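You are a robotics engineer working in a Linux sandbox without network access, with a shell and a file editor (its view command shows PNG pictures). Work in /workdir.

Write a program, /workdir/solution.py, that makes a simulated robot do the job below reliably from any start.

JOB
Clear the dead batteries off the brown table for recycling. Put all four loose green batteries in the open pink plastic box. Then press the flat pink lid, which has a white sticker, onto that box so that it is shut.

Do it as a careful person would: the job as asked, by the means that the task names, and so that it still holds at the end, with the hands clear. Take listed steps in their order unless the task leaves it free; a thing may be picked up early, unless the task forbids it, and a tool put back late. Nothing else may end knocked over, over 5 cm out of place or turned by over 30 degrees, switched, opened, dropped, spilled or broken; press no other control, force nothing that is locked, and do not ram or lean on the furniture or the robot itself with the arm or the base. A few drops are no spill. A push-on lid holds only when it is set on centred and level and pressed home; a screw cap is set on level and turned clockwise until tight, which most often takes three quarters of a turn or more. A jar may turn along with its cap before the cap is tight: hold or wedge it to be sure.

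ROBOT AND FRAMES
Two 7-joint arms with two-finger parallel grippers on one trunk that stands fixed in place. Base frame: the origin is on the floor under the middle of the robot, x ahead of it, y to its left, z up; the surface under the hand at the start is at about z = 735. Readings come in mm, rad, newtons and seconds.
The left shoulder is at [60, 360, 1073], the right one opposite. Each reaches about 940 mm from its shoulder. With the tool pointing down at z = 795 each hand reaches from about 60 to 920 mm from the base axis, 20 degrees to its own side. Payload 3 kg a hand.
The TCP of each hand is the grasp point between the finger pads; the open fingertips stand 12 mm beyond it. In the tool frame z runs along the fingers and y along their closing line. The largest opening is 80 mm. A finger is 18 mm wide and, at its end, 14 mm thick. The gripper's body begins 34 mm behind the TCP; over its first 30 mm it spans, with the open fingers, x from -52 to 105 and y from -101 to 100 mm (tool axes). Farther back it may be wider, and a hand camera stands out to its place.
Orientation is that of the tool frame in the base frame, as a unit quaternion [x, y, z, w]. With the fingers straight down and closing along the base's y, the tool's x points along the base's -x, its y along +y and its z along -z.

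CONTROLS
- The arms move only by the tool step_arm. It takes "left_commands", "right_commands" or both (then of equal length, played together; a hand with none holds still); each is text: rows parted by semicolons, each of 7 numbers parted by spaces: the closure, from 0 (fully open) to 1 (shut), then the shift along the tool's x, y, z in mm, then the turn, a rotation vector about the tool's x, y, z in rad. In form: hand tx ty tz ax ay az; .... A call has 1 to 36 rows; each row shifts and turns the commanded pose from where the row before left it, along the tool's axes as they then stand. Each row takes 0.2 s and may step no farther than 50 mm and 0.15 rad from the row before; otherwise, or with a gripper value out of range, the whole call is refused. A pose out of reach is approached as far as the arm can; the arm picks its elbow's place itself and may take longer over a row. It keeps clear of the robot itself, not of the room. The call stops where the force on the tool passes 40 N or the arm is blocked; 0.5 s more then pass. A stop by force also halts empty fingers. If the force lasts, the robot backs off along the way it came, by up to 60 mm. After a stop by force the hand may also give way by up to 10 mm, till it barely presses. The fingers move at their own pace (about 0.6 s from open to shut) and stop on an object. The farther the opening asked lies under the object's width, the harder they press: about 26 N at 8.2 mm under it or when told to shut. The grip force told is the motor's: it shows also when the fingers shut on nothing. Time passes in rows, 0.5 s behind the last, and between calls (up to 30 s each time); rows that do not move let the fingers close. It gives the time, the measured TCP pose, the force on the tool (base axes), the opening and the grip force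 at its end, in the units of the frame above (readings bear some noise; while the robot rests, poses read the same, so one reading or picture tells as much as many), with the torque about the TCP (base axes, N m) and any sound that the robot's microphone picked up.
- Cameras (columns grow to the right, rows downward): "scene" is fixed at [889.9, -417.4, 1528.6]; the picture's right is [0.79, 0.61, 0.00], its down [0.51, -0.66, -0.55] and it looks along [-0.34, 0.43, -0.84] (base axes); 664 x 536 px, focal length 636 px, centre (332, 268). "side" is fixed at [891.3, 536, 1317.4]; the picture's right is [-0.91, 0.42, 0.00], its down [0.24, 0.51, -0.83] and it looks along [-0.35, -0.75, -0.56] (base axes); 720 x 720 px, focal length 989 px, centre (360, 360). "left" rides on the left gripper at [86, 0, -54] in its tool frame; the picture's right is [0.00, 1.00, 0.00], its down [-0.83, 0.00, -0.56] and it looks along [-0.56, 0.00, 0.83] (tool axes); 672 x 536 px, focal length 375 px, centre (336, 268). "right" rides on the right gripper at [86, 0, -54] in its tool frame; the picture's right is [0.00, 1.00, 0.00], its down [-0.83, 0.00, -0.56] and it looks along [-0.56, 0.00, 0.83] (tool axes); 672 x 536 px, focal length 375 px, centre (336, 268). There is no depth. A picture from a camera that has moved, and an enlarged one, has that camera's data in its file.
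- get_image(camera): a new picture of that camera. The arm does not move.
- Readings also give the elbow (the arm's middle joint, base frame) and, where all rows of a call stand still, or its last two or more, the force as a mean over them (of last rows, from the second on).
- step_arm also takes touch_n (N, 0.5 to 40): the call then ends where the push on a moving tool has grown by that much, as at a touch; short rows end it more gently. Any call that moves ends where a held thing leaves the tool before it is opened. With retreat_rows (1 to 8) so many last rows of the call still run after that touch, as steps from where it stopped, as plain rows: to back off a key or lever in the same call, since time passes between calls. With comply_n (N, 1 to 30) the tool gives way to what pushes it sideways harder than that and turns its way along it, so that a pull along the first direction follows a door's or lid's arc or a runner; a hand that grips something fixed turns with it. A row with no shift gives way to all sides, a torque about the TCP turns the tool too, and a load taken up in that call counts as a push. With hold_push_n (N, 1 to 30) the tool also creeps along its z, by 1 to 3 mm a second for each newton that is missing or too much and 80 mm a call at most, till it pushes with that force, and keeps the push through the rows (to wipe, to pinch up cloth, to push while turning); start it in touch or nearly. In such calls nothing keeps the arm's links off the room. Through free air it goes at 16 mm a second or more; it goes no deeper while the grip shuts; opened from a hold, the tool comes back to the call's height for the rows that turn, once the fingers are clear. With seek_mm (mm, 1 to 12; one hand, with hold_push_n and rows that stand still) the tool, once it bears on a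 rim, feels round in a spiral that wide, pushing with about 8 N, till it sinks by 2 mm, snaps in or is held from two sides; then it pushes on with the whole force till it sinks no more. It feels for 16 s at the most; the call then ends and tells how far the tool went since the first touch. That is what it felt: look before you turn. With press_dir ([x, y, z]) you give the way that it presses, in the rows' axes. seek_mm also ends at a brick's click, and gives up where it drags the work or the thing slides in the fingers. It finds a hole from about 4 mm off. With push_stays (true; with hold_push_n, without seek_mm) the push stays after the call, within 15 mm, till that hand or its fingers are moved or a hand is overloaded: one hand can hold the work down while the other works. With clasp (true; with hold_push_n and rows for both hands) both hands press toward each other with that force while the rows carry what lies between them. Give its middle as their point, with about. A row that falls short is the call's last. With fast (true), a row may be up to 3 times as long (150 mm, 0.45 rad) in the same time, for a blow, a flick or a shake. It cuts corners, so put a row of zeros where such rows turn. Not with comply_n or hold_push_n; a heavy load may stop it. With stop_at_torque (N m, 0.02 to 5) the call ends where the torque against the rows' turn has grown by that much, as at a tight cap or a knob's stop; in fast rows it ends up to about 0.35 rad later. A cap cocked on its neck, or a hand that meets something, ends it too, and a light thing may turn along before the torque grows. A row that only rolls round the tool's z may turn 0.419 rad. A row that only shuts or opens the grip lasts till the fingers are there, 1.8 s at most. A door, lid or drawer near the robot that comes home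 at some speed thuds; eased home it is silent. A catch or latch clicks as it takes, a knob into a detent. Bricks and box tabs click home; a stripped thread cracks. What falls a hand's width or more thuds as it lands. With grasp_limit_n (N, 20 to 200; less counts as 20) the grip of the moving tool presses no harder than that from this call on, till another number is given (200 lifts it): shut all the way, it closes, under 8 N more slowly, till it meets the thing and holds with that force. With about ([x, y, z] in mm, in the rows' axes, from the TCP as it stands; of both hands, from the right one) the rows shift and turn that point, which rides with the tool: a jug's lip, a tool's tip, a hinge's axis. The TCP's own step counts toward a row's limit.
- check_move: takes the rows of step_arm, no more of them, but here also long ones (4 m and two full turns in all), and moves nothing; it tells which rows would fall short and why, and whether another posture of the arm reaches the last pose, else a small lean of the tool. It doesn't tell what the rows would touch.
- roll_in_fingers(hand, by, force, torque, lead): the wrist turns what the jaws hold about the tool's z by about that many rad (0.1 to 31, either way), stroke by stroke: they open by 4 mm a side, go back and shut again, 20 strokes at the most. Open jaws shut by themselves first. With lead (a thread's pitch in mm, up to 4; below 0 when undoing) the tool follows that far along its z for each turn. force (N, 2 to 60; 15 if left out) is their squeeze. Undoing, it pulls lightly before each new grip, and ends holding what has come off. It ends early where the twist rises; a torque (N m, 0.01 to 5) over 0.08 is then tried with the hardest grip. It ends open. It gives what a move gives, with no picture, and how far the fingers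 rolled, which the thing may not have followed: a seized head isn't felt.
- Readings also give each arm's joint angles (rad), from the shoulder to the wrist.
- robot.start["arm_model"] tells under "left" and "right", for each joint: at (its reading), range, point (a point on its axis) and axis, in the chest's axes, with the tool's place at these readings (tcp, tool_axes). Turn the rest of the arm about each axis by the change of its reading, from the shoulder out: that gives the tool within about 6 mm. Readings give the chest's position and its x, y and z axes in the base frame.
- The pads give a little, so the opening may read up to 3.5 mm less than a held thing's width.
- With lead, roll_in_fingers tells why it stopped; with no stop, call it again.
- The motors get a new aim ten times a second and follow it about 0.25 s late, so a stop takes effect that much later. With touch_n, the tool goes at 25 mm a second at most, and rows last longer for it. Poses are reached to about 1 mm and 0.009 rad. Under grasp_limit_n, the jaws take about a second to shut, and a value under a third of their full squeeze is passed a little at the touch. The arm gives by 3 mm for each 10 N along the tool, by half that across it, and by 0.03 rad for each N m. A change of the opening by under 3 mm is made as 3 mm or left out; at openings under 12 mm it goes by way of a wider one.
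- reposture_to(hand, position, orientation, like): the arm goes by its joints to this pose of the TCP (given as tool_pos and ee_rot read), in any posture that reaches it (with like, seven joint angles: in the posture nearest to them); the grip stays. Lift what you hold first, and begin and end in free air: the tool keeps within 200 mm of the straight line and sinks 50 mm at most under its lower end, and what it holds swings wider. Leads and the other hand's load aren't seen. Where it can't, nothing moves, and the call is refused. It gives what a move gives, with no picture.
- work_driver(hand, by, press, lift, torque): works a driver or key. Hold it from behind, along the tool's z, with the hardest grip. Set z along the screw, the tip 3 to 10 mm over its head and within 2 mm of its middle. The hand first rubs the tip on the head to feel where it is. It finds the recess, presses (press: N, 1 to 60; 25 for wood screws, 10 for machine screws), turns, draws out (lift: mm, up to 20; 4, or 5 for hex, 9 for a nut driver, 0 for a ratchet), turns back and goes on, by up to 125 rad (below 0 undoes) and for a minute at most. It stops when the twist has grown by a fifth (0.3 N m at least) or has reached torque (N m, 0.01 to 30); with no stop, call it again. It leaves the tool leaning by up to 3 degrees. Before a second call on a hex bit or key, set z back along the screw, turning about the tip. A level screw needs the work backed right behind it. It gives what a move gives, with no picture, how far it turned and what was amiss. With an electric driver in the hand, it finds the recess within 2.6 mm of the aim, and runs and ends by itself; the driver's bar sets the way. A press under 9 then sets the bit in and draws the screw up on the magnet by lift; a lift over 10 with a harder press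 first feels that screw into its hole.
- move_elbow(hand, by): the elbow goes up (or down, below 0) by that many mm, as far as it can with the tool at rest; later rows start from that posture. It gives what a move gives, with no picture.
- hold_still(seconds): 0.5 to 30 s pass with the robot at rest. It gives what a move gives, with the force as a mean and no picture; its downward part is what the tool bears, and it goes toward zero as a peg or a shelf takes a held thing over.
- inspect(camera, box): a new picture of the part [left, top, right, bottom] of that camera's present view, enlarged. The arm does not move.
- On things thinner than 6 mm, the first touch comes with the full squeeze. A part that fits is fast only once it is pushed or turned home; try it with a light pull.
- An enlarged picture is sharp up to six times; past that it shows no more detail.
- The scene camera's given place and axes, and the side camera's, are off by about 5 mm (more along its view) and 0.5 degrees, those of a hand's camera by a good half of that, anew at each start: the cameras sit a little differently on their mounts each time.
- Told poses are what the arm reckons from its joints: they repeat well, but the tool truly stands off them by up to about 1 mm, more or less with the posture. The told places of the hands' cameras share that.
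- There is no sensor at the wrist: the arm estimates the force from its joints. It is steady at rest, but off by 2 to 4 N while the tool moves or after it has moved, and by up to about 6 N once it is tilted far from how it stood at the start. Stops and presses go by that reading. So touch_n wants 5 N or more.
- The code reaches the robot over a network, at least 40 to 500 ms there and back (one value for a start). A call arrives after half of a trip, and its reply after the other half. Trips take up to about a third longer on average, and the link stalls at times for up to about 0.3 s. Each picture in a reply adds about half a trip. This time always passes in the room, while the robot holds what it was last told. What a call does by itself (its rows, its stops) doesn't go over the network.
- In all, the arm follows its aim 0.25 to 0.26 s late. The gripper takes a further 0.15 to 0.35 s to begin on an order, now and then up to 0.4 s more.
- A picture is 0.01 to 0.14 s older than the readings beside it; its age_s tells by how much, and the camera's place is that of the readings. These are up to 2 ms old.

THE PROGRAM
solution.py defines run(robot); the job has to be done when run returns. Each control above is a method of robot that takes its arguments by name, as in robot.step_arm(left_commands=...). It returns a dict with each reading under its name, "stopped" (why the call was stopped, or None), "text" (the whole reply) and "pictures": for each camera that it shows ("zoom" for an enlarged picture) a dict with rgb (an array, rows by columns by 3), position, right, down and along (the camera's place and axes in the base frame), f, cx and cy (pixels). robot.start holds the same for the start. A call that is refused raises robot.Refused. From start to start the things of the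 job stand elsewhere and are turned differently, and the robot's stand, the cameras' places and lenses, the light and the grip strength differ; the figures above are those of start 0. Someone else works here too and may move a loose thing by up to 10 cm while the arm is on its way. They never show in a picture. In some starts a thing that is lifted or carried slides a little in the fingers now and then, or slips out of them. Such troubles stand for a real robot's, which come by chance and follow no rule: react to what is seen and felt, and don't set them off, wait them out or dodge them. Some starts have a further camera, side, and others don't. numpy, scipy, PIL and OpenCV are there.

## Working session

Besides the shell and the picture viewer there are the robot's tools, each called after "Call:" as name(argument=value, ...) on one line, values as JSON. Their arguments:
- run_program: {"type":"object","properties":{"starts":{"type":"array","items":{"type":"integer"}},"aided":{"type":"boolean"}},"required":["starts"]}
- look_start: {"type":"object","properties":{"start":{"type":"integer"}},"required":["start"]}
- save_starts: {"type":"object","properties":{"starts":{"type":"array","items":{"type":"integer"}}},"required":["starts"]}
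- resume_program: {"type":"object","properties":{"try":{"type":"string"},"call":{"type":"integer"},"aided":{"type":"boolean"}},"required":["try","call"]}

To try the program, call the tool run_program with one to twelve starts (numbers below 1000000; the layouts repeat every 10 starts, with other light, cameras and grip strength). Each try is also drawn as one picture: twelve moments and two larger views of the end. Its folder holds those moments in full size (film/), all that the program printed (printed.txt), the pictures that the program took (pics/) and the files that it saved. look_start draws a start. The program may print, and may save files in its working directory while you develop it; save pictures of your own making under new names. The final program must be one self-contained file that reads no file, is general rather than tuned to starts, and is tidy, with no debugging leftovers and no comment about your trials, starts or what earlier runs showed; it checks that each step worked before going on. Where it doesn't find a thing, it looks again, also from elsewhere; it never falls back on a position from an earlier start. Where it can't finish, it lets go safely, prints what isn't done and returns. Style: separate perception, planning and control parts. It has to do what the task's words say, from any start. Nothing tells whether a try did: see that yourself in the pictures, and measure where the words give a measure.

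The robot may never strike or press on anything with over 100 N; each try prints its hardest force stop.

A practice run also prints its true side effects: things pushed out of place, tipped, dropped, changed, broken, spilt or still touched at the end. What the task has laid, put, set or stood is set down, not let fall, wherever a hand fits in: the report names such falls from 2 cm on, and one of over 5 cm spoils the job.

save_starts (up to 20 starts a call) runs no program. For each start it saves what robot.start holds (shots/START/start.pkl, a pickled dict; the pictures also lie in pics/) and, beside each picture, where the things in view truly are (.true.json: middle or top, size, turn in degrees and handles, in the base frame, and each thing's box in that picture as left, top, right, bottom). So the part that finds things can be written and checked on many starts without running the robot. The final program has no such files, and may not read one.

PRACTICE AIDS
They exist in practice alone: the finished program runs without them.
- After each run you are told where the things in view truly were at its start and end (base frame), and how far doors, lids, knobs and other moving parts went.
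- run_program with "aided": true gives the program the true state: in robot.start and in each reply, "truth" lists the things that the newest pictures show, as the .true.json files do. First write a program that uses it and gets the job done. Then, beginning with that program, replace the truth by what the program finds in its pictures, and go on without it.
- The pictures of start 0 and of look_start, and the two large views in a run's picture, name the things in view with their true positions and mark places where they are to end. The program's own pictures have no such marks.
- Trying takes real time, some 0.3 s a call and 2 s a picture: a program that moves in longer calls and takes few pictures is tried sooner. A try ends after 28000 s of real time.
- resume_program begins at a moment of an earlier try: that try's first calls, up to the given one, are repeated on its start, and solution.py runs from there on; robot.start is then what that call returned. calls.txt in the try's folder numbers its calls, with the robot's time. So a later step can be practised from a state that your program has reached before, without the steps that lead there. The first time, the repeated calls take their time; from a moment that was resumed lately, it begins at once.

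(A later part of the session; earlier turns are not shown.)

Call:
run_program(starts=[30,31,32,33,34,35,36,37,38,39], aided=true)

```text
start 30: the program ran to its end; ended at 534 s after 290 calls; force stops 0; side effects: none; picture: runs/013_start30/film.png
truly, at the start (base frame, mm): battery middle [647.0, -209.0, 742.0], turned -70.0 degrees; plastic box middle [756.0, -105.0, 751.0], turned 170.0 degrees; battery middle [641.0, 77.0, 742.0], turned -20.0 degrees; battery middle [783.0, -198.0, 742.0], turned -45.0 degrees; battery middle [595.0, -20.0, 742.0], turned -90.0 degrees; box lid middle [778.0, 100.0, 737.0], turned -90.0 degrees; cross screwdriver middle [800.0, 260.0, 750.0], turned -20.0 degrees
truly, at the end (base frame, mm): battery middle [810.0, -113.0, 746.0], turned 175.0 degrees; plastic box middle [760.0, -110.0, 751.0], turned 175.0 degrees; battery middle [766.0, -110.0, 746.0], turned -4.0 degrees; battery middle [733.0, -107.0, 746.0], turned -5.0 degrees; battery middle [792.0, -112.0, 746.0], turned -3.0 degrees
OOK left
       find_lid (733.3,-140.7,85.3d q0.73) err[-15.1 15.3 -89.7d]
       find_box None
       loose_batteries (734.6,-110.0,87.0d q0.89) err[-1.6 -3.0 2.0d] (769.9,-113.8,87.3d q0.90) err[-3.9 -3.8 1.3d] (812.4,-116.5,88.6d q0.83) err[-2.4 -3.5 3.6d] (794.7,-116.6,90.2d q0.88) err[-2.7 -4.6 3.2d]
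277 507.8s left  n13 [400.  399.8 999.6] yaw -0.0 lean [ 0.  -0.1] gap 80.0 F [ 0.  -1.3 -1.6]   
       miss [ 0.  -0.2 -0.4]
278 511.2s right n13 [ 699.4 -110.   979.1] yaw -0.0 lean [ 0.  -0.2] gap 80.0 F [-0.9 -0.7 -0.2]   
       miss [-0.6  0.  -0.9]
279 LOOK right
       find_lid None
       find_box None
       loose_batteries (734.0,-105.3,85.0d q0.91) err[-1.0 1.7 0.0d] (770.1,-107.8,86.8d q0.79) err[-4.2 2.2 0.8d] (811.5,-113.8,83.9d q0.82) err[-1.5 -0.8 -1.1d] (793.3,-111.4,86.1d q0.88) err[-1.3 0.6 -0.9d]
280 515.0s right n10 [ 419.7  -90.2 1000.5] yaw -0.0 lean [ 0.  -0.2] gap 80.0 F [ 0.7 -0.9 -0.1]   
       miss [-0.3 -0.2  0.5]
281 LOOK right
       find_lid None
       find_box None
       loose_batteries (737.5,-105.1,85.3d q0.85) err[-4.5 1.9 0.3d] (774.4,-92.9,176.6d q0.83) err[-8.5 17.1 -89.4d] (780.9,-115.8,109.6d q0.57) err[11.1 -3.8 22.6d] (818.5,-109.2,91.3d q0.50) err[-8.5 3.8 6.3d]
282 518.8s right n10 [ 400.3 -399.4 1000.2] yaw -0.0 lean [-0.1 -0.1] gap 80.0 F [-0.8  1.  -0.7]   
       miss [0.3 0.6 0.2]
283 521.4s left  n10 [419.7  90.2 999.9] yaw -0.0 lean [0. 0.] gap 80.0 F [ 0.4 -0.7  1.2]   
       miss [-0.3  0.2 -0.1]
284 LOOK left
       find_lid None
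       find_box None
       loose_batteries 
285 525.4s left  n11 [ 580.2  380.6 1000.5] yaw -0.0 lean [ 0.  -0.1] gap 80.0 F [ 1.3  0.  -2. ]   
       miss [0.2 0.6 0.5]
286 LOOK left
       find_lid None
       find_box None
       loose_batteries 
287 528.3s left  n7  [400.  400.2 999.3] yaw 0.0 lean [ 0.1 -0.1] gap 80.0 F [ 1.  -1.2  0.1]   
       miss [ 0.   0.2 -0.7]
288 530.5s right n7  [ 580.4 -379.   999.6] yaw 0.1 lean [-0.1  0.2] gap 80.0 F [ 0.2 -0.7 -0.7]   
       miss [ 0.4  1.  -0.4]
289 LOOK right
       find_lid None
       find_box None
       loose_batteries (732.9,-90.4,64.8d q0.50) err[0.1 16.6 -20.2d] (770.7,-93.2,84.0d q0.48) err[-4.8 16.8 -2.0d] (813.7,-106.1,88.2d q0.78) err[-3.7 6.9 3.2d]
Looking again, because the box is not to be seen.
290 533.5s right n7  [ 400.1 -400.5  999.7] yaw -0.0 lean [0.  0.2] gap 80.0 F [ 1.2  0.6 -0.5]   
       miss [ 0.1 -0.5 -0.3]
Not done: only 0 of 4 batteries were seen in the box, and the box is not shut.

start 31: the program ran to its end; ended at 188 s after 107 calls; force stops 0; side effects: none; picture: runs/013_start31/film.png
truly, at the start (base frame, mm): battery middle [546.0, -159.0, 742.0], turned -70.0 degrees; plastic box middle [787.0, -185.0, 751.0], turned -165.0 degrees; battery middle [541.0, 126.0, 742.0], turned -20.0 degrees; battery middle [683.0, -148.0, 742.0], turned -45.0 degrees; battery middle [495.0, 30.0, 742.0], turned -90.0 degrees; box lid middle [678.0, 150.0, 737.0], turned -90.0 degrees; cross screwdriver middle [700.0, 310.0, 750.0], turned -20.0 degrees; box lid middle [926.0, 76.0, 763.0], turned -88.0 degrees; eraser middle [928.0, 110.0, 745.0], turned -84.0 degrees
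truly, at the end (base frame, mm): battery middle [738.0, -198.0, 746.0], turned 15.0 degrees; plastic box middle [788.0, -187.0, 751.0], turned -166.0 degrees; battery middle [810.0, -181.0, 746.0], turned 15.0 degrees; battery middle [771.0, -191.0, 746.0], turned 14.0 degrees; battery middle [753.0, -196.0, 746.0], turned -165.0 degrees; cross screwdriver middle [700.0, 310.0, 750.0], turned -20.0 degrees
 ] gap 79.9 F [-1.6  0.6  1.4]   
       miss [0.  0.1 0.9]
 92 164.5s right n16 [730.2 -13.8 746.7] yaw 0.2 lean [-0.1 -0. ] gap 79.5 F [0.3 0.7 1.1] {'touch_n': 6.0} stopped in row 15 (right hand): TOUCH 
 93 165.4s right n1  [730.3 -13.8 746.7] yaw 0.2 lean [-0.1 -0. ] gap 79.9 F [0.2 0.4 1.2]   
       miss [ 0.4  0.4 -0.8]
 94 167.2s right n1  [730.1 -13.9 747.2] yaw 0.2 lean [-0.1 -0. ] gap 72.9 F [0.7 1.2 2. ]   
       miss [ 0.2  0.3 -0.3]
 95 168.7s right n4  [730.4 -14.1 792.4] yaw 0.2 lean [-0.1 -0. ] gap 72.9 F [0.3 0.5 0.1]   
       miss [0.5 0.1 0. ]
 96 LOOK right
       find_hold base [-0.5  2.1 14.5] room [730.9 -12.  777.9] ypr [ 0.4  0.4 -1. ] (730.9,-12.0,0.4d q0.00) err[-0.9 1.0 0.4d][([730.0, -15.0, 782.0], 1)]
       seating_pose (array([ 788.2, -186.4,  781.4]), 14.7, array([-0.1,  1.1]))
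 97 171.1s right n7  [ 788.6 -186.7  795.7] yaw 14.7 lean [-0.2  1. ] gap 72.9 F [-0.1  0.2  1.3]   
       miss [ 0.4 -0.3  0.3]
 98 LOOK right
       find_hold base [-0.6  2.7 14.2] room [ 788.4 -183.7  781.6] ypr [14.7  0.2 -2.5] (788.4,-183.7,14.7d q0.00) err[-1.2 1.1 -0.3d][([788.0, -187.0, 785.0], 0)]
       box_under_lid (788.4,-184.4,14.9d q0.81) err[-0.5 0.4 -0.1d]
       seating_pose (array([ 788.5, -187.7,  781. ]), 14.8, array([-0.7,  3.5]))
 99 172.6s right n2  [ 788.4 -187.5  788.6] yaw 14.7 lean [-0.6  3.5] gap 72.9 F [-0.4  0.6  0.8]   
       miss [-0.1  0.2  0.6]
100 175.3s right n11 [ 789.4 -187.4  781.8] yaw 14.6 lean [-0.4  3.1] gap 72.9 F [-1.6  0.4  3.6] {'touch_n': 6.0} stopped in row 10 (right hand): TOUCH 
101 178.9s right n15 [ 789.6 -187.9  777.1] yaw 14.6 lean [-0.2  3.2] gap 72.9 F [0.5 0.8 1.6] {'touch_n': 18.0} stopped in row 15 (right hand): TOUCH ['heard: snap']
102 179.8s right n1  [ 789.2 -188.1  777.2] yaw 14.7 lean [-0.5  3.5] gap 72.9 F [1.  1.2 2.3]   
       miss [ 0.7 -0.4  0.1]
103 180.9s right n1  [ 788.4 -188.   776. ] yaw 14.7 lean [-0.5  3.5] gap 79.9 F [-0.2  1.   1.6]   
       miss [-0.1 -0.3 -1.1]
104 182.2s right n3  [ 788.5 -187.9  801.6] yaw 14.7 lean [-0.5  3.5] gap 79.9 F [-1.4  1.   0. ]   
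       miss [-0.  -0.2 -0.8]
105 183.5s right n3  [ 787.9 -184.2  842.1] yaw 14.7 lean [-0.2 -0.3] gap 79.9 F [0.4 1.3 1. ]   
       miss [-0.3 -0.2 -0.3]
106 LOOK right
       batteries_in_box  TRUE [-52.1  -0.6] z746 [21.8 -2.6] z746 [-18.4  -2.3] z746 [-37.1  -2.6] z746
107 187.5s right n15 [ 399.7 -400.2  999. ] yaw 0.3 lean [-0.2  0.1] gap 79.9 F [0.2 0.4 0.5]   
       miss [-0.3 -0.2 -1. ]
Done.

start 32: the program ran to its end; ended at 169 s after 93 calls; force stops 0; side effects: none; picture: runs/013_start32/film.png
truly, at the start (base frame, mm): battery middle [546.0, -159.0, 742.0], turned -70.0 degrees; plastic box middle [580.0, -23.0, 751.0], turned -94.0 degrees; battery middle [541.0, 126.0, 742.0], turned -20.0 degrees; battery middle [683.0, -148.0, 742.0], turned -45.0 degrees; battery middle [495.0, 30.0, 742.0], turned -90.0 degrees; cross screwdriver middle [700.0, 310.0, 750.0], turned -20.0 degrees; box lid middle [678.0, 150.0, 737.0], turned -90.0 degrees
truly, at the end (base frame, mm): battery middle [579.0, -73.0, 746.0], turned -93.0 degrees; plastic box middle [581.0, -23.0, 751.0], turned -93.0 degrees; battery middle [583.0, 2.0, 746.0], turned -94.0 degrees; battery middle [579.0, -40.0, 746.0], turned -93.0 degrees; battery middle [580.0, -59.0, 746.0], turned -93.0 degrees; cross screwdriver middle [700.0, 310.0, 750.0], turned -20.0 degrees
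[-0.2 -1.2  2.7]   
       miss [-0.4  0.2  0. ]
 78 143.1s left  n16 [678.2 149.  746.6] yaw -90.2 lean [-0.2  0. ] gap 80.0 F [-0.7 -1.3  1.7] {'touch_n': 6.0} stopped in row 16 (left hand): TOUCH 
 79 144.2s left  n1  [677.2 149.5 747.8] yaw -90.2 lean [-0.2  0. ] gap 80.0 F [-0.2 -1.5  1.4]   
       miss [-0.3  0.3  0.4]
 80 146.0s left  n1  [677.2 149.4 747.6] yaw -90.2 lean [-0.2  0. ] gap 72.9 F [-0.1 -1.5  1.5]   
       miss [-0.3  0.2  0.2]
 81 147.7s left  n4  [677.6 149.4 792.2] yaw -90.2 lean [-0.2  0. ] gap 72.9 F [-0.6 -1.2  0.6]   
       miss [ 0.1  0.2 -0.2]
 82 LOOK left
       find_hold base [-1.7  2.  14.8] room [679.6 147.7 777.4] ypr [-90.1   0.1  -1. ] (679.6,147.7,-90.1d q0.00) err[-2.3 -0.4 -0.1d][([678.0, 150.0, 781.0], 1)]
       seating_pose (array([578.2, -22.3, 781.7]), -93.7, array([ 0.9, -0.2]))
 83 150.7s left  n7  [577.6 -21.9 795.5] yaw -93.8 lean [ 1.2 -0.1] gap 72.9 F [ 0.  -0.1  0.8]   
       miss [-0.6  0.4  0.1]
 84 LOOK left
       find_hold base [-1.8  2.  14.8] room [579.8 -23.9 780.8] ypr [-93.6   0.    0.3] (579.8,-23.9,-93.6d q0.00) err[-1.8 -0.1 0.4d][([578.0, -22.0, 785.0], 0)]
       box_under_lid (580.5,-23.5,86.4d q0.79) err[-0.5 -0.5 0.4d]
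       seating_pose (array([578.2, -22.2, 781.7]), -93.7, array([ 0.8, -0.2]))
 85 152.7s left  n2  [577.7 -22.5 789. ] yaw -93.8 lean [ 1.2 -0.1] gap 72.9 F [-0.2  0.4  2.3]   
       miss [-0.5 -0.3  0.3]
 86 155.7s left  n11 [578.7 -22.2 780.2] yaw -93.7 lean [ 0.7 -0.1] gap 72.9 F [-1.6  0.1  3.6] {'touch_n': 6.0} stopped in row 11 (left hand): TOUCH 
 87 158.7s left  n15 [579.1 -23.  779.1] yaw -93.7 lean [ 0.7 -0.3] gap 72.9 F [-1.3  0.6  3.6] {'touch_n': 18.0} stopped in row 11 (left hand): TOUCH ['heard: snap']
 88 159.8s left  n1  [578.1 -22.6 778.9] yaw -93.7 lean [ 0.7 -0.3] gap 72.9 F [-1.  -0.3  3. ]   
       miss [-0.1 -0.4 -0.2]
 89 161.1s left  n1  [578.2 -22.5 778.9] yaw -93.7 lean [ 0.7 -0.3] gap 80.0 F [-0.9 -0.1  2.6]   
       miss [-0.  -0.3 -0.2]
 90 162.6s left  n3  [578.4 -22.6 801.9] yaw -93.7 lean [ 0.7 -0.3] gap 80.0 F [-2.1 -1.   1.1]   
       miss [ 0.2 -0.4 -0.5]
 91 164.1s left  n3  [580.8 -23.9 842.4] yaw -93.7 lean [ 0.2 -0. ] gap 80.0 F [-1.  -1.4  0.1]   
       miss [0.5 0.2 0. ]
 92 LOOK left
       batteries_in_box  TRUE [-48.9  -1.7] z746 [26.3 -1. ] z746 [-15.9   0.4] z746 [-34.8  -1.8] z746
 93 168.5s left  n15 [ 399.6  400.  1000.1] yaw 0.1 lean [-0.1 -0.1] gap 80.0 F [-0.6 -2.6  0.5]   
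       miss [-0.4  0.   0.1]
Done.

start 33: the program ran to its end; ended at 215 s after 106 calls; force stops 0; side effects: none; picture: runs/013_start33/film.png
truly, at the start (base frame, mm): battery middle [597.0, -209.0, 742.0], turned -70.0 degrees; plastic box middle [828.0, 118.0, 751.0], turned 87.0 degrees; battery middle [591.0, 77.0, 742.0], turned -20.0 degrees; battery middle [733.0, -198.0, 742.0], turned -45.0 degrees; battery middle [545.0, -20.0, 742.0], turned -90.0 degrees; cross screwdriver middle [750.0, 260.0, 750.0], turned -20.0 degrees; box lid middle [728.0, 100.0, 737.0], turned -90.0 degrees
truly, at the end (base frame, mm): battery middle [829.0, 126.0, 746.0], turned -94.0 degrees; plastic box middle [828.0, 118.0, 751.0], turned 86.0 degrees; battery middle [828.0, 78.0, 746.0], turned -94.0 degrees; battery middle [831.0, 146.0, 746.0], turned -93.0 degrees; battery middle [828.0, 102.0, 746.0], turned -94.0 degrees; cross screwdriver middle [750.0, 260.0, 750.0], turned -20.0 degrees
4] gap 80.0 F [-1.9  0.6 -1.3]   
       miss [-0.5 -0.3  0.1]
 91 187.8s left  n16 [727.  100.2 748. ] yaw -89.8 lean [ 0.  -4.4] gap 80.0 F [ 0.6  1.7 -0.8] {'touch_n': 6.0} stopped in row 15 (left hand): TOUCH 
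 92 189.0s left  n1  [727.  100.2 749.1] yaw -89.8 lean [ 0.  -4.4] gap 80.0 F [ 1.   1.3 -1.4]   
       miss [-0.  -0.2  0.3]
 93 190.9s left  n1  [726.8 100.1 748.8] yaw -90.1 lean [-0.  -4.4] gap 72.8 F [-1.2  0.8 -1. ]   
       miss [-0.2 -0.3  0. ]
 94 192.7s left  n4  [727.1 100.4 792.1] yaw -90.1 lean [-0.1 -4.5] gap 72.8 F [ 1.1  1.7 -0.5]   
       miss [ 0.1 -0.  -0.3]
 95 LOOK left
       find_hold base [-0.   2.  15.1] room [729.1  99.2 777. ] ypr [-89.6   0.1  -0.8] (729.1,99.2,-89.6d q0.00) err[-0.8 0.1 0.4d][([727.0, 100.0, 780.0], 1)]
       seating_pose (array([825.7, 118.5, 782. ]), -93.6, array([ 1.2, -4.7]))
 96 195.2s left  n4  [825.2 118.2 795.1] yaw -93.6 lean [ 1.2 -4.3] gap 72.8 F [2.6 0.8 0.4]   
       miss [-0.5 -0.3 -0.3]
 97 LOOK left
       find_hold base [-0.2  1.9 15.2] room [827.4 116.8 780. ] ypr [-93.1   0.1   0.7] (827.4,116.8,-93.1d q0.00) err[-1.2 -0.5 -0.1d][([826.0, 118.0, 783.0], 1)]
       box_under_lid (827.5,116.8,86.7d q0.81) err[-0.2 -0.5 -0.3d]
       seating_pose (array([825.7, 118.6, 782.1]), -93.6, array([ 1.4, -4.8]))
 98 197.3s left  n2  [825.5 118.6 789.1] yaw -93.6 lean [ 1.1 -4.9] gap 72.8 F [ 1.7 -0.4 -0.8]   
       miss [-0.2 -0.   0. ]
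 99 200.3s left  n11 [825.3 118.4 782. ] yaw -93.6 lean [ 1.1 -4.9] gap 72.8 F [0.6 1.7 1.4] {'touch_n': 6.0} stopped in row 10 (left hand): TOUCH 
100 203.8s left  n15 [827.2 118.3 779.9] yaw -93.6 lean [ 1.1 -4.9] gap 72.8 F [2.1 0.5 1.9] {'touch_n': 18.0} stopped in row 13 (left hand): TOUCH ['heard: snap']
101 204.9s left  n1  [825.9 118.3 779.9] yaw -93.6 lean [ 1.1 -4.9] gap 72.8 F [2.1 0.2 5.1]   
       miss [ 0.2 -0.3  0. ]
102 206.5s left  n1  [825.9 118.4 778.7] yaw -93.6 lean [ 1.1 -4.9] gap 80.0 F [-0.7  1.6  0.3]   
       miss [ 0.2 -0.2 -1.2]
103 208.4s left  n3  [826.4 118.5 802.2] yaw -93.6 lean [ 1.4 -4.8] gap 80.0 F [ 1.2  1.3 -2.4]   
       miss [ 0.7 -0.1 -0.2]
104 210.0s left  n3  [827.7 117.3 841.9] yaw -93.2 lean [ 1.8 -0.6] gap 80.0 F [ 1.   1.2 -1.4]   
       miss [-0.3  0.2 -0.5]
105 LOOK left
       batteries_in_box  TRUE [ 9.  -0.5] z746 [-39.   -2.2] z746 [29.  -1.3] z746 [-15.1  -0.9] z746
106 215.1s left  n17 [400.2 399.8 998.9] yaw -0.0 lean [ 0.2 -0.1] gap 80.0 F [-0.4  1.4 -1.5]   
       miss [ 0.2 -0.2 -1.1]
Done.

start 34: the program ran to its end; ended at 177 s after 107 calls; force stops 0; side effects: none; picture: runs/013_start34/film.png
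truly, at the start (base frame, mm): battery middle [596.0, -159.0, 742.0], turned -70.0 degrees; plastic box middle [608.0, -73.0, 751.0], turned -23.0 degrees; battery middle [591.0, 126.0, 742.0], turned -20.0 degrees; battery middle [733.0, -148.0, 742.0], turned -45.0 degrees; battery middle [545.0, 30.0, 742.0], turned -90.0 degrees; cross screwdriver middle [750.0, 310.0, 750.0], turned -20.0 degrees; box lid middle [728.0, 150.0, 737.0], turned -90.0 degrees
truly, at the end (base frame, mm): battery middle [708.0, -106.0, 746.0], turned -22.0 degrees; plastic box middle [664.0, -88.0, 751.0], turned -22.0 degrees; battery middle [657.0, -86.0, 746.0], turned 158.0 degrees; battery middle [640.0, -80.0, 746.0], turned -22.0 degrees; battery middle [686.0, -97.0, 746.0], turned -22.0 degrees; cross screwdriver middle [750.0, 310.0, 750.0], turned -20.0 degrees
-90.0 lean [-0.1  0.1] gap 80.0 F [1.6 0.1 0.3]   
       miss [-0.2 -0.3 -0.5]
 92 152.7s left  n16 [728.5 149.1 748. ] yaw -90.0 lean [0.  0.2] gap 80.0 F [ 0.1 -0.9  0.5] {'touch_n': 6.0} stopped in row 14 (left hand): TOUCH 
 93 153.6s left  n1  [728.4 149.  748.8] yaw -90.0 lean [0.  0.2] gap 80.0 F [-0.2 -0.9  0.7]   
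       miss [-0.4 -0.5  0. ]
 94 155.7s left  n1  [728.2 149.1 748. ] yaw -90.0 lean [-0.1  0.1] gap 72.5 F [ 0.6 -0.7  0.5]   
       miss [-0.6 -0.4 -0.8]
 95 157.1s left  n4  [728.3 149.7 791.4] yaw -90.0 lean [-0.1  0.1] gap 72.5 F [-0.2 -0.8  0. ]   
       miss [-0.5  0.2 -1. ]
 96 LOOK left
       find_hold base [-0.4  2.  14.1] room [730.3 149.3 777.3] ypr [-90.   -0.1  -0.8] (730.3,149.3,-90.0d q0.00) err[-0.7 0.3 0.0d][([728.0, 150.0, 780.0], 1)]
       seating_pose (array([665.1, -90.6, 781.1]), -21.9, array([0.1, 0.7]))
 97 160.3s left  n11 [665.  -90.6 795.5] yaw -22.1 lean [0.2 0.3] gap 72.5 F [ 0.2 -0.8 -0.5]   
       miss [-0.1 -0.   0.1]
 98 LOOK left
       find_hold base [-0.4  2.  14.1] room [666.2 -88.8 781.4] ypr [-22.2   0.   -0.3] (666.2,-88.8,-22.2d q0.00) err[-2.5 0.3 -0.2d][([663.0, -90.0, 784.0], 0)]
       box_under_lid (667.0,-89.2,158.1d q0.82) err[-1.4 -0.7 0.1d]
       seating_pose (array([665. , -90.6, 781.1]), -22.0, array([0.2, 0.6]))
 99 161.7s left  n2  [665.4 -90.7 788.1] yaw -21.8 lean [0.2 0.3] gap 72.5 F [ 0.8 -0.1  0. ]   
       miss [ 0.4 -0.1  0. ]
100 164.6s left  n11 [665.8 -91.1 781. ] yaw -21.8 lean [0.2 0.7] gap 72.5 F [0.3 0.1 0.9] {'touch_n': 6.0} stopped in row 11 (left hand): TOUCH 
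101 167.6s left  n15 [666.1 -91.3 779.7] yaw -21.8 lean [0.2 0.7] gap 72.5 F [ 0.2 -0.2  1.7] {'touch_n': 18.0} stopped in row 12 (left hand): TOUCH ['heard: snap']
102 168.5s left  n1  [665.1 -91.2 780. ] yaw -21.8 lean [0.2 0.5] gap 72.5 F [ 2.  -1.1  3.3]   
       miss [ 0.1 -0.6  0.3]
103 169.8s left  n1  [664.8 -90.7 779.1] yaw -21.8 lean [0.2 0.5] gap 80.0 F [ 0.4 -1.7  0.3]   
       miss [-0.2 -0.1 -0.6]
104 171.0s left  n3  [664.5 -90.4 801.6] yaw -21.8 lean [0.2 0.5] gap 80.0 F [-0.2 -0.9 -0.1]   
       miss [-0.5  0.2 -0.8]
105 172.3s left  n3  [666.3 -88.9 841.8] yaw -21.8 lean [-0.2  0.4] gap 80.0 F [ 0.  -1.   0.4]   
       miss [ 0.1 -0.2 -0.6]
106 LOOK left
       batteries_in_box  TRUE [-45.2   0.4] z746 [9.6 0.9] z746 [27.6  1.7] z746 [-21.4   0.3] z746
107 177.0s left  n18 [ 400.3  399.8 1000. ] yaw -0.1 lean [0.  0.2] gap 80.0 F [0.  0.3 0.6]   
       miss [ 0.3 -0.2  0. ]
Done.

start 35: the program ran to its end; ended at 140 s after 94 calls; force stops 0; side effects: none; picture: runs/013_start35/film.png
truly, at the start (base frame, mm): battery middle [596.0, -109.0, 742.0], turned -70.0 degrees; plastic box middle [662.0, 33.0, 751.0], turned 123.0 degrees; battery middle [591.0, 176.0, 742.0], turned -20.0 degrees; battery middle [733.0, -98.0, 742.0], turned -45.0 degrees; battery middle [545.0, 80.0, 742.0], turned -90.0 degrees; box lid middle [728.0, 200.0, 737.0], turned -90.0 degrees; cross screwdriver middle [750.0, 360.0, 750.0], turned -20.0 degrees
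truly, at the end (base frame, mm): battery middle [675.0, 14.0, 746.0], turned 123.0 degrees; plastic box middle [664.0, 32.0, 751.0], turned 123.0 degrees; battery middle [683.0, 2.0, 746.0], turned -57.0 degrees; battery middle [651.0, 54.0, 746.0], turned -57.0 degrees; battery middle [691.0, -9.0, 746.0], turned -57.0 degrees; cross screwdriver middle [750.0, 360.0, 750.0], turned -20.0 degrees
8.8 199.3 787.1] yaw -90.4 lean [0.2 0.1] gap 79.7 F [1.2 0.1 0. ]   
       miss [ 0.9 -0.1 -0.3]
 79 119.4s left  n16 [728.9 199.4 747.5] yaw -90.4 lean [-0.1  0.1] gap 79.7 F [1.6 0.2 1. ] {'touch_n': 6.0} stopped in row 15 (left hand): TOUCH 
 80 120.2s left  n1  [729.1 199.2 748.4] yaw -90.4 lean [-0.1  0.1] gap 79.7 F [1.4 0.7 0.7]   
       miss [ 1.2 -0.2  0.1]
 81 121.9s left  n1  [729.1 199.3 748.4] yaw -90.4 lean [-0.1  0.1] gap 72.7 F [1.3 0.5 0.7]   
       miss [ 1.2 -0.1  0.1]
 82 123.2s left  n4  [728.9 199.5 792.1] yaw -90.4 lean [-0.1  0.1] gap 72.7 F [-0.5 -0.1 -2. ]   
       miss [ 1.   0.1 -0.3]
 83 LOOK left
       find_hold base [-1.   2.  15.2] room [730.9 198.6 776.9] ypr [-90.3  -0.4  -0.9] (730.9,198.6,-90.3d q0.00) err[-1.4 -0.1 -0.3d][([729.0, 200.0, 780.0], 1)]
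       seating_pose (array([661.7,  30.3, 782.2]), -57.4, array([0.4, 0.9]))
 84 125.5s left  n7  [662.4  30.4 795.7] yaw -57.7 lean [0.2 0.8] gap 72.7 F [1.5 1.4 0.8]   
       miss [0.7 0.1 0.3]
 85 LOOK left
       find_hold base [-1.1  2.  15.2] room [664.7  30.8 780.5] ypr [-57.7   0.2  -0.2] (664.7,30.8,-57.7d q0.00) err[-1.6 0.2 0.3d][([662.0, 31.0, 784.0], 0)]
       box_under_lid (663.9,30.8,122.6d q0.87) err[-0.1 -0.2 -0.4d]
       seating_pose (array([661.6,  30.5, 782.2]), -57.4, array([0.5, 0.9]))
 86 126.6s left  n2  [662.8  30.5 789.1] yaw -57.2 lean [0.2 0.9] gap 72.7 F [1.4 0.2 1.1]   
       miss [ 1.2  0.  -0.1]
 87 129.2s left  n10 [662.3  29.6 781.3] yaw -57.2 lean [0.6 0.7] gap 72.7 F [3.1 1.  1.2] {'touch_n': 6.0} stopped in row 10 (left hand): TOUCH 
 88 131.8s left  n15 [662.5  30.  779.9] yaw -57.2 lean [0.7 0.5] gap 72.7 F [3.4 0.6 1.2] {'touch_n': 18.0} stopped in row 11 (left hand): TOUCH ['heard: snap']
 89 132.6s left  n1  [662.5  30.1 779.9] yaw -57.2 lean [0.7 0.5] gap 72.7 F [3.  0.7 1.7]   
       miss [ 0.9 -0.4  0. ]
 90 133.8s left  n1  [661.7  30.6 779.7] yaw -57.2 lean [0.7 0.5] gap 79.9 F [ 2.5  0.8 -0.1]   
       miss [ 0.1  0.1 -0.2]
 91 134.9s left  n3  [661.6  30.3 801.6] yaw -57.2 lean [0.7 0.5] gap 79.9 F [ 1.3  1.7 -0.3]   
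       miss [-0.  -0.2 -0.8]
 92 136.1s left  n3  [663.7  30.5 841.9] yaw -57.2 lean [0.3 0.2] gap 79.9 F [ 2.2 -1.6 -1.7]   
       miss [-0.3 -0.4 -0.5]
 93 LOOK left
       batteries_in_box  TRUE [-20.1  -0.1] z746 [-34.5  -0.4] z746 [26.5 -1.5] z746 [-48.1  -1.2] z746
 94 139.8s left  n15 [399.5 399.9 999.8] yaw -0.0 lean [0.1 0. ] gap 79.9 F [ 2.3  0.4 -1. ]   
       miss [-0.5 -0.1 -0.2]
Done.

start 36: the program ran to its end; ended at 175 s after 107 calls; force stops 0; side effects: none; picture: runs/013_start36/film.png
truly, at the start (base frame, mm): battery middle [596.0, -159.0, 742.0], turned -70.0 degrees; plastic box middle [618.0, -88.0, 751.0], turned 0.0 degrees; battery middle [591.0, 126.0, 742.0], turned -20.0 degrees; battery middle [733.0, -148.0, 742.0], turned -45.0 degrees; battery middle [545.0, 30.0, 742.0], turned -90.0 degrees; box lid middle [728.0, 150.0, 737.0], turned -90.0 degrees; cross screwdriver middle [750.0, 310.0, 750.0], turned -20.0 degrees
truly, at the end (base frame, mm): battery middle [582.0, -87.0, 746.0], turned 0.0 degrees; plastic box middle [616.0, -88.0, 751.0], turned 0.0 degrees; battery middle [642.0, -88.0, 746.0], turned 0.0 degrees; battery middle [610.0, -88.0, 746.0], turned 0.0 degrees; battery middle [566.0, -87.0, 746.0], turned 0.0 degrees; box lid middle [616.0, -90.0, 768.0], turned 0.0 degrees
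] yaw -89.8 lean [-0.   0.2] gap 80.0 F [1.4 0.6 0.2]   
       miss [-0.6  0.3  0.3]
 92 151.1s left  n16 [728.  150.1 747.3] yaw -89.8 lean [-0.   0.2] gap 80.0 F [-0.2 -0.4 -0.4] {'touch_n': 6.0} stopped in row 15 (left hand): TOUCH 
 93 151.9s left  n1  [727.9 149.9 748.4] yaw -89.8 lean [-0.   0.2] gap 80.0 F [-0.3 -1.  -0.6]   
       miss [-0.1  0.1  0.3]
 94 153.7s left  n1  [727.9 150.  748.3] yaw -90.2 lean [0.  0.2] gap 72.7 F [0.5 0.2 0.3]   
       miss [-0.1  0.2  0.2]
 95 155.2s left  n4  [727.6 150.6 792.7] yaw -90.2 lean [-0.1  0.1] gap 72.7 F [ 0.5 -0.4  0. ]   
       miss [-0.4  0.8  0.3]
 96 LOOK left
       find_hold base [-1.3  2.  14.8] room [729.5 149.4 777.9] ypr [-90.   -0.4  -0.9] (729.5,149.4,-90.0d q0.00) err[-0.6 0.5 -0.0d][([727.0, 150.0, 781.0], 1)]
       seating_pose (array([617.3, -89.7, 781.8]), -0.1, array([-0.5,  0.8]))
 97 158.9s left  n14 [616.9 -90.  795.5] yaw -0.3 lean [-0.2  0.7] gap 72.7 F [ 1.1 -0.2  0.2]   
       miss [-0.4 -0.3  0.1]
 98 LOOK left
       find_hold base [-1.6  2.  14.9] room [618.4 -87.8 780.6] ypr [-0.2 -0.1 -0.3] (618.4,-87.8,-0.2d q0.00) err[-1.4 0.2 -0.2d][([617.0, -90.0, 784.0], 0)]
       box_under_lid (618.2,-87.4,0.0d q0.83) err[-1.3 -0.4 0.0d]
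       seating_pose (array([617. , -89.8, 781.9]), -0.1, array([-0.4,  0.9]))
 99 160.2s left  n2  [617.4 -89.9 789.8] yaw 0.1 lean [-0.2  0.7] gap 72.7 F [-0.1  0.1 -0.1]   
       miss [ 0.4 -0.1  0.9]
100 163.1s left  n11 [617.3 -89.8 781.2] yaw 0.2 lean [-0.2  0.8] gap 72.7 F [-0.1  0.6 -0.7] {'touch_n': 6.0} stopped in row 11 (left hand): TOUCH 
101 165.7s left  n15 [617.1 -90.1 780. ] yaw 0.2 lean [-0.1  0.8] gap 72.7 F [ 0.9  0.7 -0.7] {'touch_n': 18.0} stopped in row 9 (left hand): TOUCH ['heard: snap']
102 166.5s left  n1  [616.3 -89.6 780.2] yaw 0.2 lean [-0.1  0.8] gap 72.7 F [ 0.5 -0.1 -0.8]   
       miss [-0.7  0.2  0.2]
103 167.8s left  n1  [616.6 -89.7 779.5] yaw 0.2 lean [-0.6  1. ] gap 80.0 F [ 0.5 -0.9 -0.5]   
       miss [-0.4  0.1 -0.5]
104 169.0s left  n3  [616.7 -89.8 802.2] yaw 0.2 lean [-0.6  1. ] gap 80.0 F [ 0.7  1.1 -1.1]   
       miss [-0.3 -0.  -0.2]
105 170.3s left  n3  [617.9 -86.9 841.8] yaw 0.1 lean [0.2 0.1] gap 80.0 F [ 0.4 -1.2  0.4]   
       miss [-0.5  0.7 -0.6]
106 LOOK left
       batteries_in_box  TRUE [-36.4   0.6] z746 [23.6 -0.5] z746 [-8.4 -0.4] z746 [-52.4   0.6] z746
107 174.6s left  n17 [399.8 400.3 999.2] yaw 0.1 lean [0. 0.] gap 80.0 F [ 2.4 -0.4 -0.8]   
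       miss [-0.2  0.3 -0.8]
Done.

start 37: the program ran to its end; ended at 151 s after 92 calls; force stops 0; side effects: none; picture: runs/013_start37/film.png
truly, at the start (base frame, mm): battery middle [546.0, -109.0, 742.0], turned -70.0 degrees; plastic box middle [632.0, 22.0, 751.0], turned -144.0 degrees; battery middle [541.0, 176.0, 742.0], turned -20.0 degrees; battery middle [683.0, -98.0, 742.0], turned -45.0 degrees; battery middle [495.0, 80.0, 742.0], turned -90.0 degrees; cross screwdriver middle [700.0, 360.0, 750.0], turned -20.0 degrees; box lid middle [678.0, 200.0, 737.0], turned -90.0 degrees
truly, at the end (base frame, mm): battery middle [613.0, 8.0, 746.0], turned 36.0 degrees; plastic box middle [632.0, 21.0, 751.0], turned -144.0 degrees; battery middle [589.0, -7.0, 746.0], turned -144.0 degrees; battery middle [653.0, 36.0, 746.0], turned 36.0 degrees; battery middle [601.0, 0.0, 746.0], turned -144.0 degrees; cross screwdriver middle [700.0, 360.0, 750.0], turned -20.0 degrees
-90.3 lean [0.1 0.1] gap 79.9 F [-1.5 -2.6  3.3]   
       miss [-0.6 -0.1  0.4]
 77 126.2s left  n16 [677.7 199.1 747.5] yaw -90.3 lean [0.  0.2] gap 79.9 F [ 1.1 -1.4  3.1] {'touch_n': 6.0} stopped in row 15 (left hand): TOUCH 
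 78 127.1s left  n1  [677.8 199.1 747.5] yaw -90.3 lean [0.1 0.1] gap 79.9 F [ 1.2 -1.2  3. ]   
       miss [-0.2 -0.  -0.8]
 79 129.0s left  n1  [677.7 199.1 747.8] yaw -90.3 lean [0.1 0.1] gap 72.9 F [ 1.6 -2.8  3.2]   
       miss [-0.3 -0.  -0.5]
 80 130.5s left  n4  [677.7 199.3 792. ] yaw -90.3 lean [0.  0.2] gap 72.9 F [-0.2 -2.2  1.9]   
       miss [-0.3  0.2 -0.4]
 81 LOOK left
       find_hold base [-0.   1.9 14.2] room [679.7 199.3 777.8] ypr [-90.1  -0.6  -0.5] (679.7,199.3,-90.1d q0.00) err[-0.7 -0.3 -0.1d][([678.0, 200.0, 781.0], 1)]
       seating_pose (array([634.2,  20.4, 781.2]), 36.2, array([-1. ,  0.1]))
 82 135.2s left  n19 [634.9  20.4 796.6] yaw 35.7 lean [-1.1  0.1] gap 72.9 F [ 0.4 -2.8  0.8]   
       miss [0.7 0.  1.2]
 83 LOOK left
       find_hold base [-0.2  2.  14.3] room [633.6  22.2 782.4] ypr [36.   0.1 -0.2] (633.6,22.2,36.0d q0.00) err[-2.4 0.2 -0.0d][([633.0, 19.0, 785.0], 1)]
       box_under_lid (633.2,22.2,36.3d q0.78) err[-1.7 0.3 0.3d]
       seating_pose (array([634.1,  20.2, 781.2]), 36.2, array([-1.1,  0.3]))
 84 136.6s left  n2  [635.1  20.4 788.6] yaw 36.3 lean [-1.1  0. ] gap 72.9 F [ 0.7 -2.1  1.7]   
       miss [1.  0.2 0.4]
 85 139.3s left  n11 [634.6  19.9 780.7] yaw 36.4 lean [-0.8  0.5] gap 72.9 F [-1.7 -2.9  2. ] {'touch_n': 6.0} stopped in row 10 (left hand): TOUCH 
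 86 142.0s left  n15 [634.6  19.6 779.4] yaw 36.4 lean [-0.8  0.6] gap 72.9 F [-1.7 -1.3  3. ] {'touch_n': 18.0} stopped in row 10 (left hand): TOUCH ['heard: snap']
 87 142.9s left  n1  [634.1  20.1 779.8] yaw 36.4 lean [-1.2  0.4] gap 72.9 F [-1.  -3.   2.8]   
       miss [-0.  -0.1  0.4]
 88 144.2s left  n1  [633.9  20.4 778.5] yaw 36.4 lean [-1.2  0.3] gap 79.9 F [ 1.5 -2.2  3.6]   
       miss [-0.2  0.2 -0.9]
 89 145.4s left  n3  [633.9  20.2 801.7] yaw 36.4 lean [-1.2  0.3] gap 79.9 F [ 0.5 -3.3  1.7]   
       miss [-0.2  0.  -0.7]
 90 146.7s left  n3  [632.8  22.5 842.3] yaw 36.4 lean [-0.2  0.2] gap 79.9 F [ 0.9 -4.8  2.6]   
       miss [-0.1  0.5 -0.1]
 91 LOOK left
       batteries_in_box  TRUE [-24.3   0.5] z746 [-52.5   2.7] z746 [24.5 -0.7] z746 [-38.7   1.2] z746
 92 150.6s left  n15 [398.3 398.8 999.9] yaw 0.2 lean [ 0.1 -0.1] gap 79.9 F [ 0.9 -3.5  3. ]   
       miss [-1.7 -1.2 -0.1]
Done.

start 38: the program ran to its end; ended at 200 s after 104 calls; force stops 0; side effects: none; picture: runs/013_start38/film.png
truly, at the start (base frame, mm): battery middle [546.0, -159.0, 742.0], turned -70.0 degrees; plastic box middle [780.0, -6.0, 751.0], turned 65.0 degrees; battery middle [541.0, 126.0, 742.0], turned -20.0 degrees; battery middle [683.0, -148.0, 742.0], turned -45.0 degrees; battery middle [495.0, 30.0, 742.0], turned -90.0 degrees; cross screwdriver middle [700.0, 310.0, 750.0], turned -20.0 degrees; box lid middle [678.0, 150.0, 737.0], turned -90.0 degrees; eraser middle [928.0, 110.0, 745.0], turned -84.0 degrees; box lid middle [926.0, 76.0, 763.0], turned -88.0 degrees; plastic box middle [928.0, 76.0, 748.0], turned -88.0 degrees
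truly, at the end (base frame, mm): battery middle [764.0, -9.0, 746.0], turned -115.0 degrees; plastic box middle [762.0, -12.0, 751.0], turned 66.0 degrees; battery middle [750.0, -38.0, 746.0], turned 66.0 degrees; battery middle [771.0, 9.0, 746.0], turned -113.0 degrees; battery middle [758.0, -22.0, 746.0], turned -115.0 degrees; cross screwdriver middle [700.0, 310.0, 750.0], turned -20.0 degrees
ap 79.9 F [-0.5  0.2 -0.7]   
       miss [-0.2  0.2 -0.4]
 89 174.3s left  n16 [678.2 149.5 747.6] yaw -90.0 lean [0.1 0.1] gap 79.9 F [ 0.6 -0.4 -0.7] {'touch_n': 6.0} stopped in row 14 (left hand): TOUCH 
 90 175.3s left  n1  [678.2 149.6 748.3] yaw -90.0 lean [0.1 0.1] gap 79.9 F [ 0.9 -0.2 -1.3]   
       miss [-0.2 -0.2 -0.1]
 91 177.3s left  n1  [678.2 149.6 748.3] yaw -90.0 lean [0.1 0.1] gap 72.9 F [ 0.8 -0.3 -1.2]   
       miss [-0.2 -0.2 -0.1]
 92 178.9s left  n4  [677.7 149.9 792.3] yaw -90.0 lean [0.1 0.1] gap 72.9 F [ 2.2 -1.1 -0.2]   
       miss [-0.7  0.1 -0.1]
 93 LOOK left
       find_hold base [-1.4  2.1 15. ] room [679.8 148.5 777.3] ypr [-90.1   0.4  -0.9] (679.8,148.5,-90.1d q0.00) err[-1.5 -0.2 -0.1d][([678.0, 150.0, 780.0], 1)]
       seating_pose (array([759.8, -10.6, 782. ]), -114.5, array([ 0.8, -0.6]))
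 94 181.6s left  n7  [759.3 -10.5 795.6] yaw -114.5 lean [ 1.  -0.5] gap 72.9 F [0.3 0.8 0.1]   
       miss [-0.5  0.1  0.2]
 95 LOOK left
       find_hold base [-1.4  2.1 15. ] room [760.8 -12.7 780.6] ypr [-114.5    0.2    0.1] (760.8,-12.7,-114.5d q0.00) err[-0.8 0.4 -0.5d][([759.0, -11.0, 783.0], 0)]
       box_under_lid (761.3,-13.8,65.4d q0.79) err[-0.6 0.6 -0.6d]
       seating_pose (array([759.8, -10.6, 782. ]), -114.4, array([ 0.8, -0.6]))
 96 183.4s left  n2  [759.8 -10.2 789.2] yaw -114.4 lean [ 0.9 -0.5] gap 72.9 F [ 0.9  0.3 -0.1]   
       miss [-0.   0.4  0.2]
 97 186.2s left  n11 [760.4 -11.  781.3] yaw -114.4 lean [ 0.8 -0.6] gap 72.9 F [0.8 0.4 0.5] {'touch_n': 6.0} stopped in row 10 (left hand): TOUCH 
 98 189.4s left  n15 [761.2 -11.2 780. ] yaw -114.4 lean [ 0.8 -0.7] gap 72.9 F [0.2 0.7 0.9] {'touch_n': 18.0} stopped in row 11 (left hand): TOUCH ['heard: snap']
 99 190.4s left  n1  [760.6 -10.8 780. ] yaw -114.4 lean [ 0.8 -0.7] gap 72.9 F [ 0.7 -0.2  2.6]   
       miss [ 0.8 -0.2  0. ]
100 191.8s left  n1  [760.2 -10.3 779.3] yaw -114.4 lean [ 0.8 -0.7] gap 79.9 F [0.  0.9 0.4]   
       miss [ 0.4  0.3 -0.7]
101 193.2s left  n3  [759.9 -10.4 801.4] yaw -114.4 lean [ 0.8 -0.7] gap 79.9 F [-1.1 -0.4 -1.5]   
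       miss [ 0.1  0.2 -1. ]
102 194.7s left  n3  [761.7 -13.  842.3] yaw -114.4 lean [-0.3 -0. ] gap 79.9 F [-0.3 -0.4 -0.6]   
       miss [ 0.4 -0.1 -0.1]
103 LOOK left
       batteries_in_box  TRUE [ 4.7 -0.8] z746 [-27.5  -0.1] z746 [23.9  0.2] z746 [-9.7 -0.8] z746
104 199.6s left  n18 [ 400.5  400.8 1000.1] yaw 0.0 lean [ 0.1 -0.1] gap 79.9 F [ 0.9 -0.3 -0.7]   
       miss [0.5 0.8 0.1]
Done.

start 39: the program ran to its end; ended at 168 s after 93 calls; force stops 0; side effects: none; picture: runs/013_start39/film.png
truly, at the start (base frame, mm): battery middle [596.0, -159.0, 742.0], turned -70.0 degrees; plastic box middle [724.0, 17.0, 751.0], turned -126.0 degrees; battery middle [591.0, 126.0, 742.0], turned -20.0 degrees; battery middle [733.0, -148.0, 742.0], turned -45.0 degrees; battery middle [545.0, 30.0, 742.0], turned -90.0 degrees; cross screwdriver middle [750.0, 310.0, 750.0], turned -20.0 degrees; box lid middle [728.0, 150.0, 737.0], turned -90.0 degrees
truly, at the end (base frame, mm): battery middle [697.0, -21.0, 746.0], turned -126.0 degrees; plastic box middle [725.0, 18.0, 751.0], turned -126.0 degrees; battery middle [740.0, 40.0, 746.0], turned -126.0 degrees; battery middle [720.0, 10.0, 746.0], turned -126.0 degrees; battery middle [713.0, -2.0, 746.0], turned -126.0 degrees; cross screwdriver middle [750.0, 310.0, 750.0], turned -20.0 degrees
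 80.0 F [-1.6  0.1  1. ]   
       miss [ 0.1 -0.2  0. ]
 78 143.4s left  n16 [727.9 148.8 747.4] yaw -89.8 lean [ 0.  -0.2] gap 80.0 F [-1.  -0.3  0. ] {'touch_n': 6.0} stopped in row 14 (left hand): TOUCH 
 79 144.3s left  n1  [728.  148.8 748.5] yaw -89.8 lean [ 0.1 -0.2] gap 80.0 F [-1.1 -0.6  0.1]   
       miss [ 0.  -0.4  0.3]
 80 146.3s left  n1  [728.3 148.8 748.6] yaw -90.2 lean [-0.1  0.1] gap 72.8 F [-1.4  0.2  0.5]   
       miss [ 0.3 -0.4  0.4]
 81 147.8s left  n4  [727.8 148.7 792.3] yaw -90.2 lean [-0.1  0.1] gap 72.8 F [-2.1 -0.6 -1.2]   
       miss [-0.2 -0.5 -0.1]
 82 LOOK left
       find_hold base [-0.4  2.  15.1] room [729.8 148.3 777.2] ypr [-89.8  -0.4  -0.8] (729.8,148.3,-89.8d q0.00) err[-1.7 -0.2 0.2d][([728.0, 150.0, 780.0], 1)]
       seating_pose (array([723. ,  18.3, 782.1]), -126.2, array([0.9, 0.1]))
 83 150.4s left  n6  [723.   17.7 795. ] yaw -126.0 lean [1. 0.] gap 72.8 F [-1.  -0.1 -1.6]   
       miss [ 0.  -0.6 -0.4]
 84 LOOK left
       find_hold base [-0.4  2.  15.1] room [724.6  16.2 779.9] ypr [-125.8   -0.     0.1] (724.6,16.2,-125.8d q0.00) err[-1.3 1.0 0.2d][([723.0, 19.0, 783.0], 0)]
       box_under_lid (724.2,15.8,54.0d q0.80) err[-0.8 0.9 -0.0d]
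       seating_pose (array([723. ,  18.3, 782.1]), -126.1, array([1. , 0.1]))
 85 152.2s left  n2  [722.9  17.7 789. ] yaw -126.0 lean [ 1.1 -0.1] gap 72.8 F [-1.4 -0.3  0.2]   
       miss [-0.1 -0.6 -0.1]
 86 154.8s left  n10 [723.1  17.5 781.4] yaw -126.0 lean [ 1.  -0.1] gap 72.8 F [ 0.7 -1.3  1.3] {'touch_n': 6.0} stopped in row 9 (left hand): TOUCH 
 87 157.8s left  n15 [723.9  17.3 780.2] yaw -126.0 lean [0.8 0.2] gap 72.8 F [ 0.2 -0.6 -1.4] {'touch_n': 18.0} stopped in row 11 (left hand): TOUCH ['heard: snap']
 88 158.9s left  n1  [723.5  17.7 780.2] yaw -126.0 lean [1.  0.1] gap 72.8 F [ 0.3 -1.5  0. ]   
       miss [ 0.5 -0.6  0. ]
 89 160.2s left  n1  [722.8  18.1 779.1] yaw -126.0 lean [0.8 0.2] gap 80.0 F [-1.3 -0.1 -1.5]   
       miss [-0.2 -0.2 -1.1]
 90 161.7s left  n3  [722.5  17.7 801.6] yaw -126.0 lean [1.  0.1] gap 80.0 F [ 0.1 -0.5  0.1]   
       miss [-0.5 -0.6 -0.8]
 91 163.1s left  n3  [724.2  16.5 842.3] yaw -126.0 lean [0.2 0.2] gap 80.0 F [-0.6  0.2 -2.4]   
       miss [-0.4 -0.3 -0.1]
 92 LOOK left
       batteries_in_box  TRUE [-46.8   0.1] z746 [27.8  1.2] z746 [-8.2 -0.3] z746 [-22.   -1.7] z746
 93 168.1s left  n18 [ 400.9  399.5 1001.4] yaw -0.0 lean [-0.1  0.2] gap 80.0 F [-1.  -0.9 -0.7]   
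       miss [ 0.9 -0.5  1.4]
Done.
```

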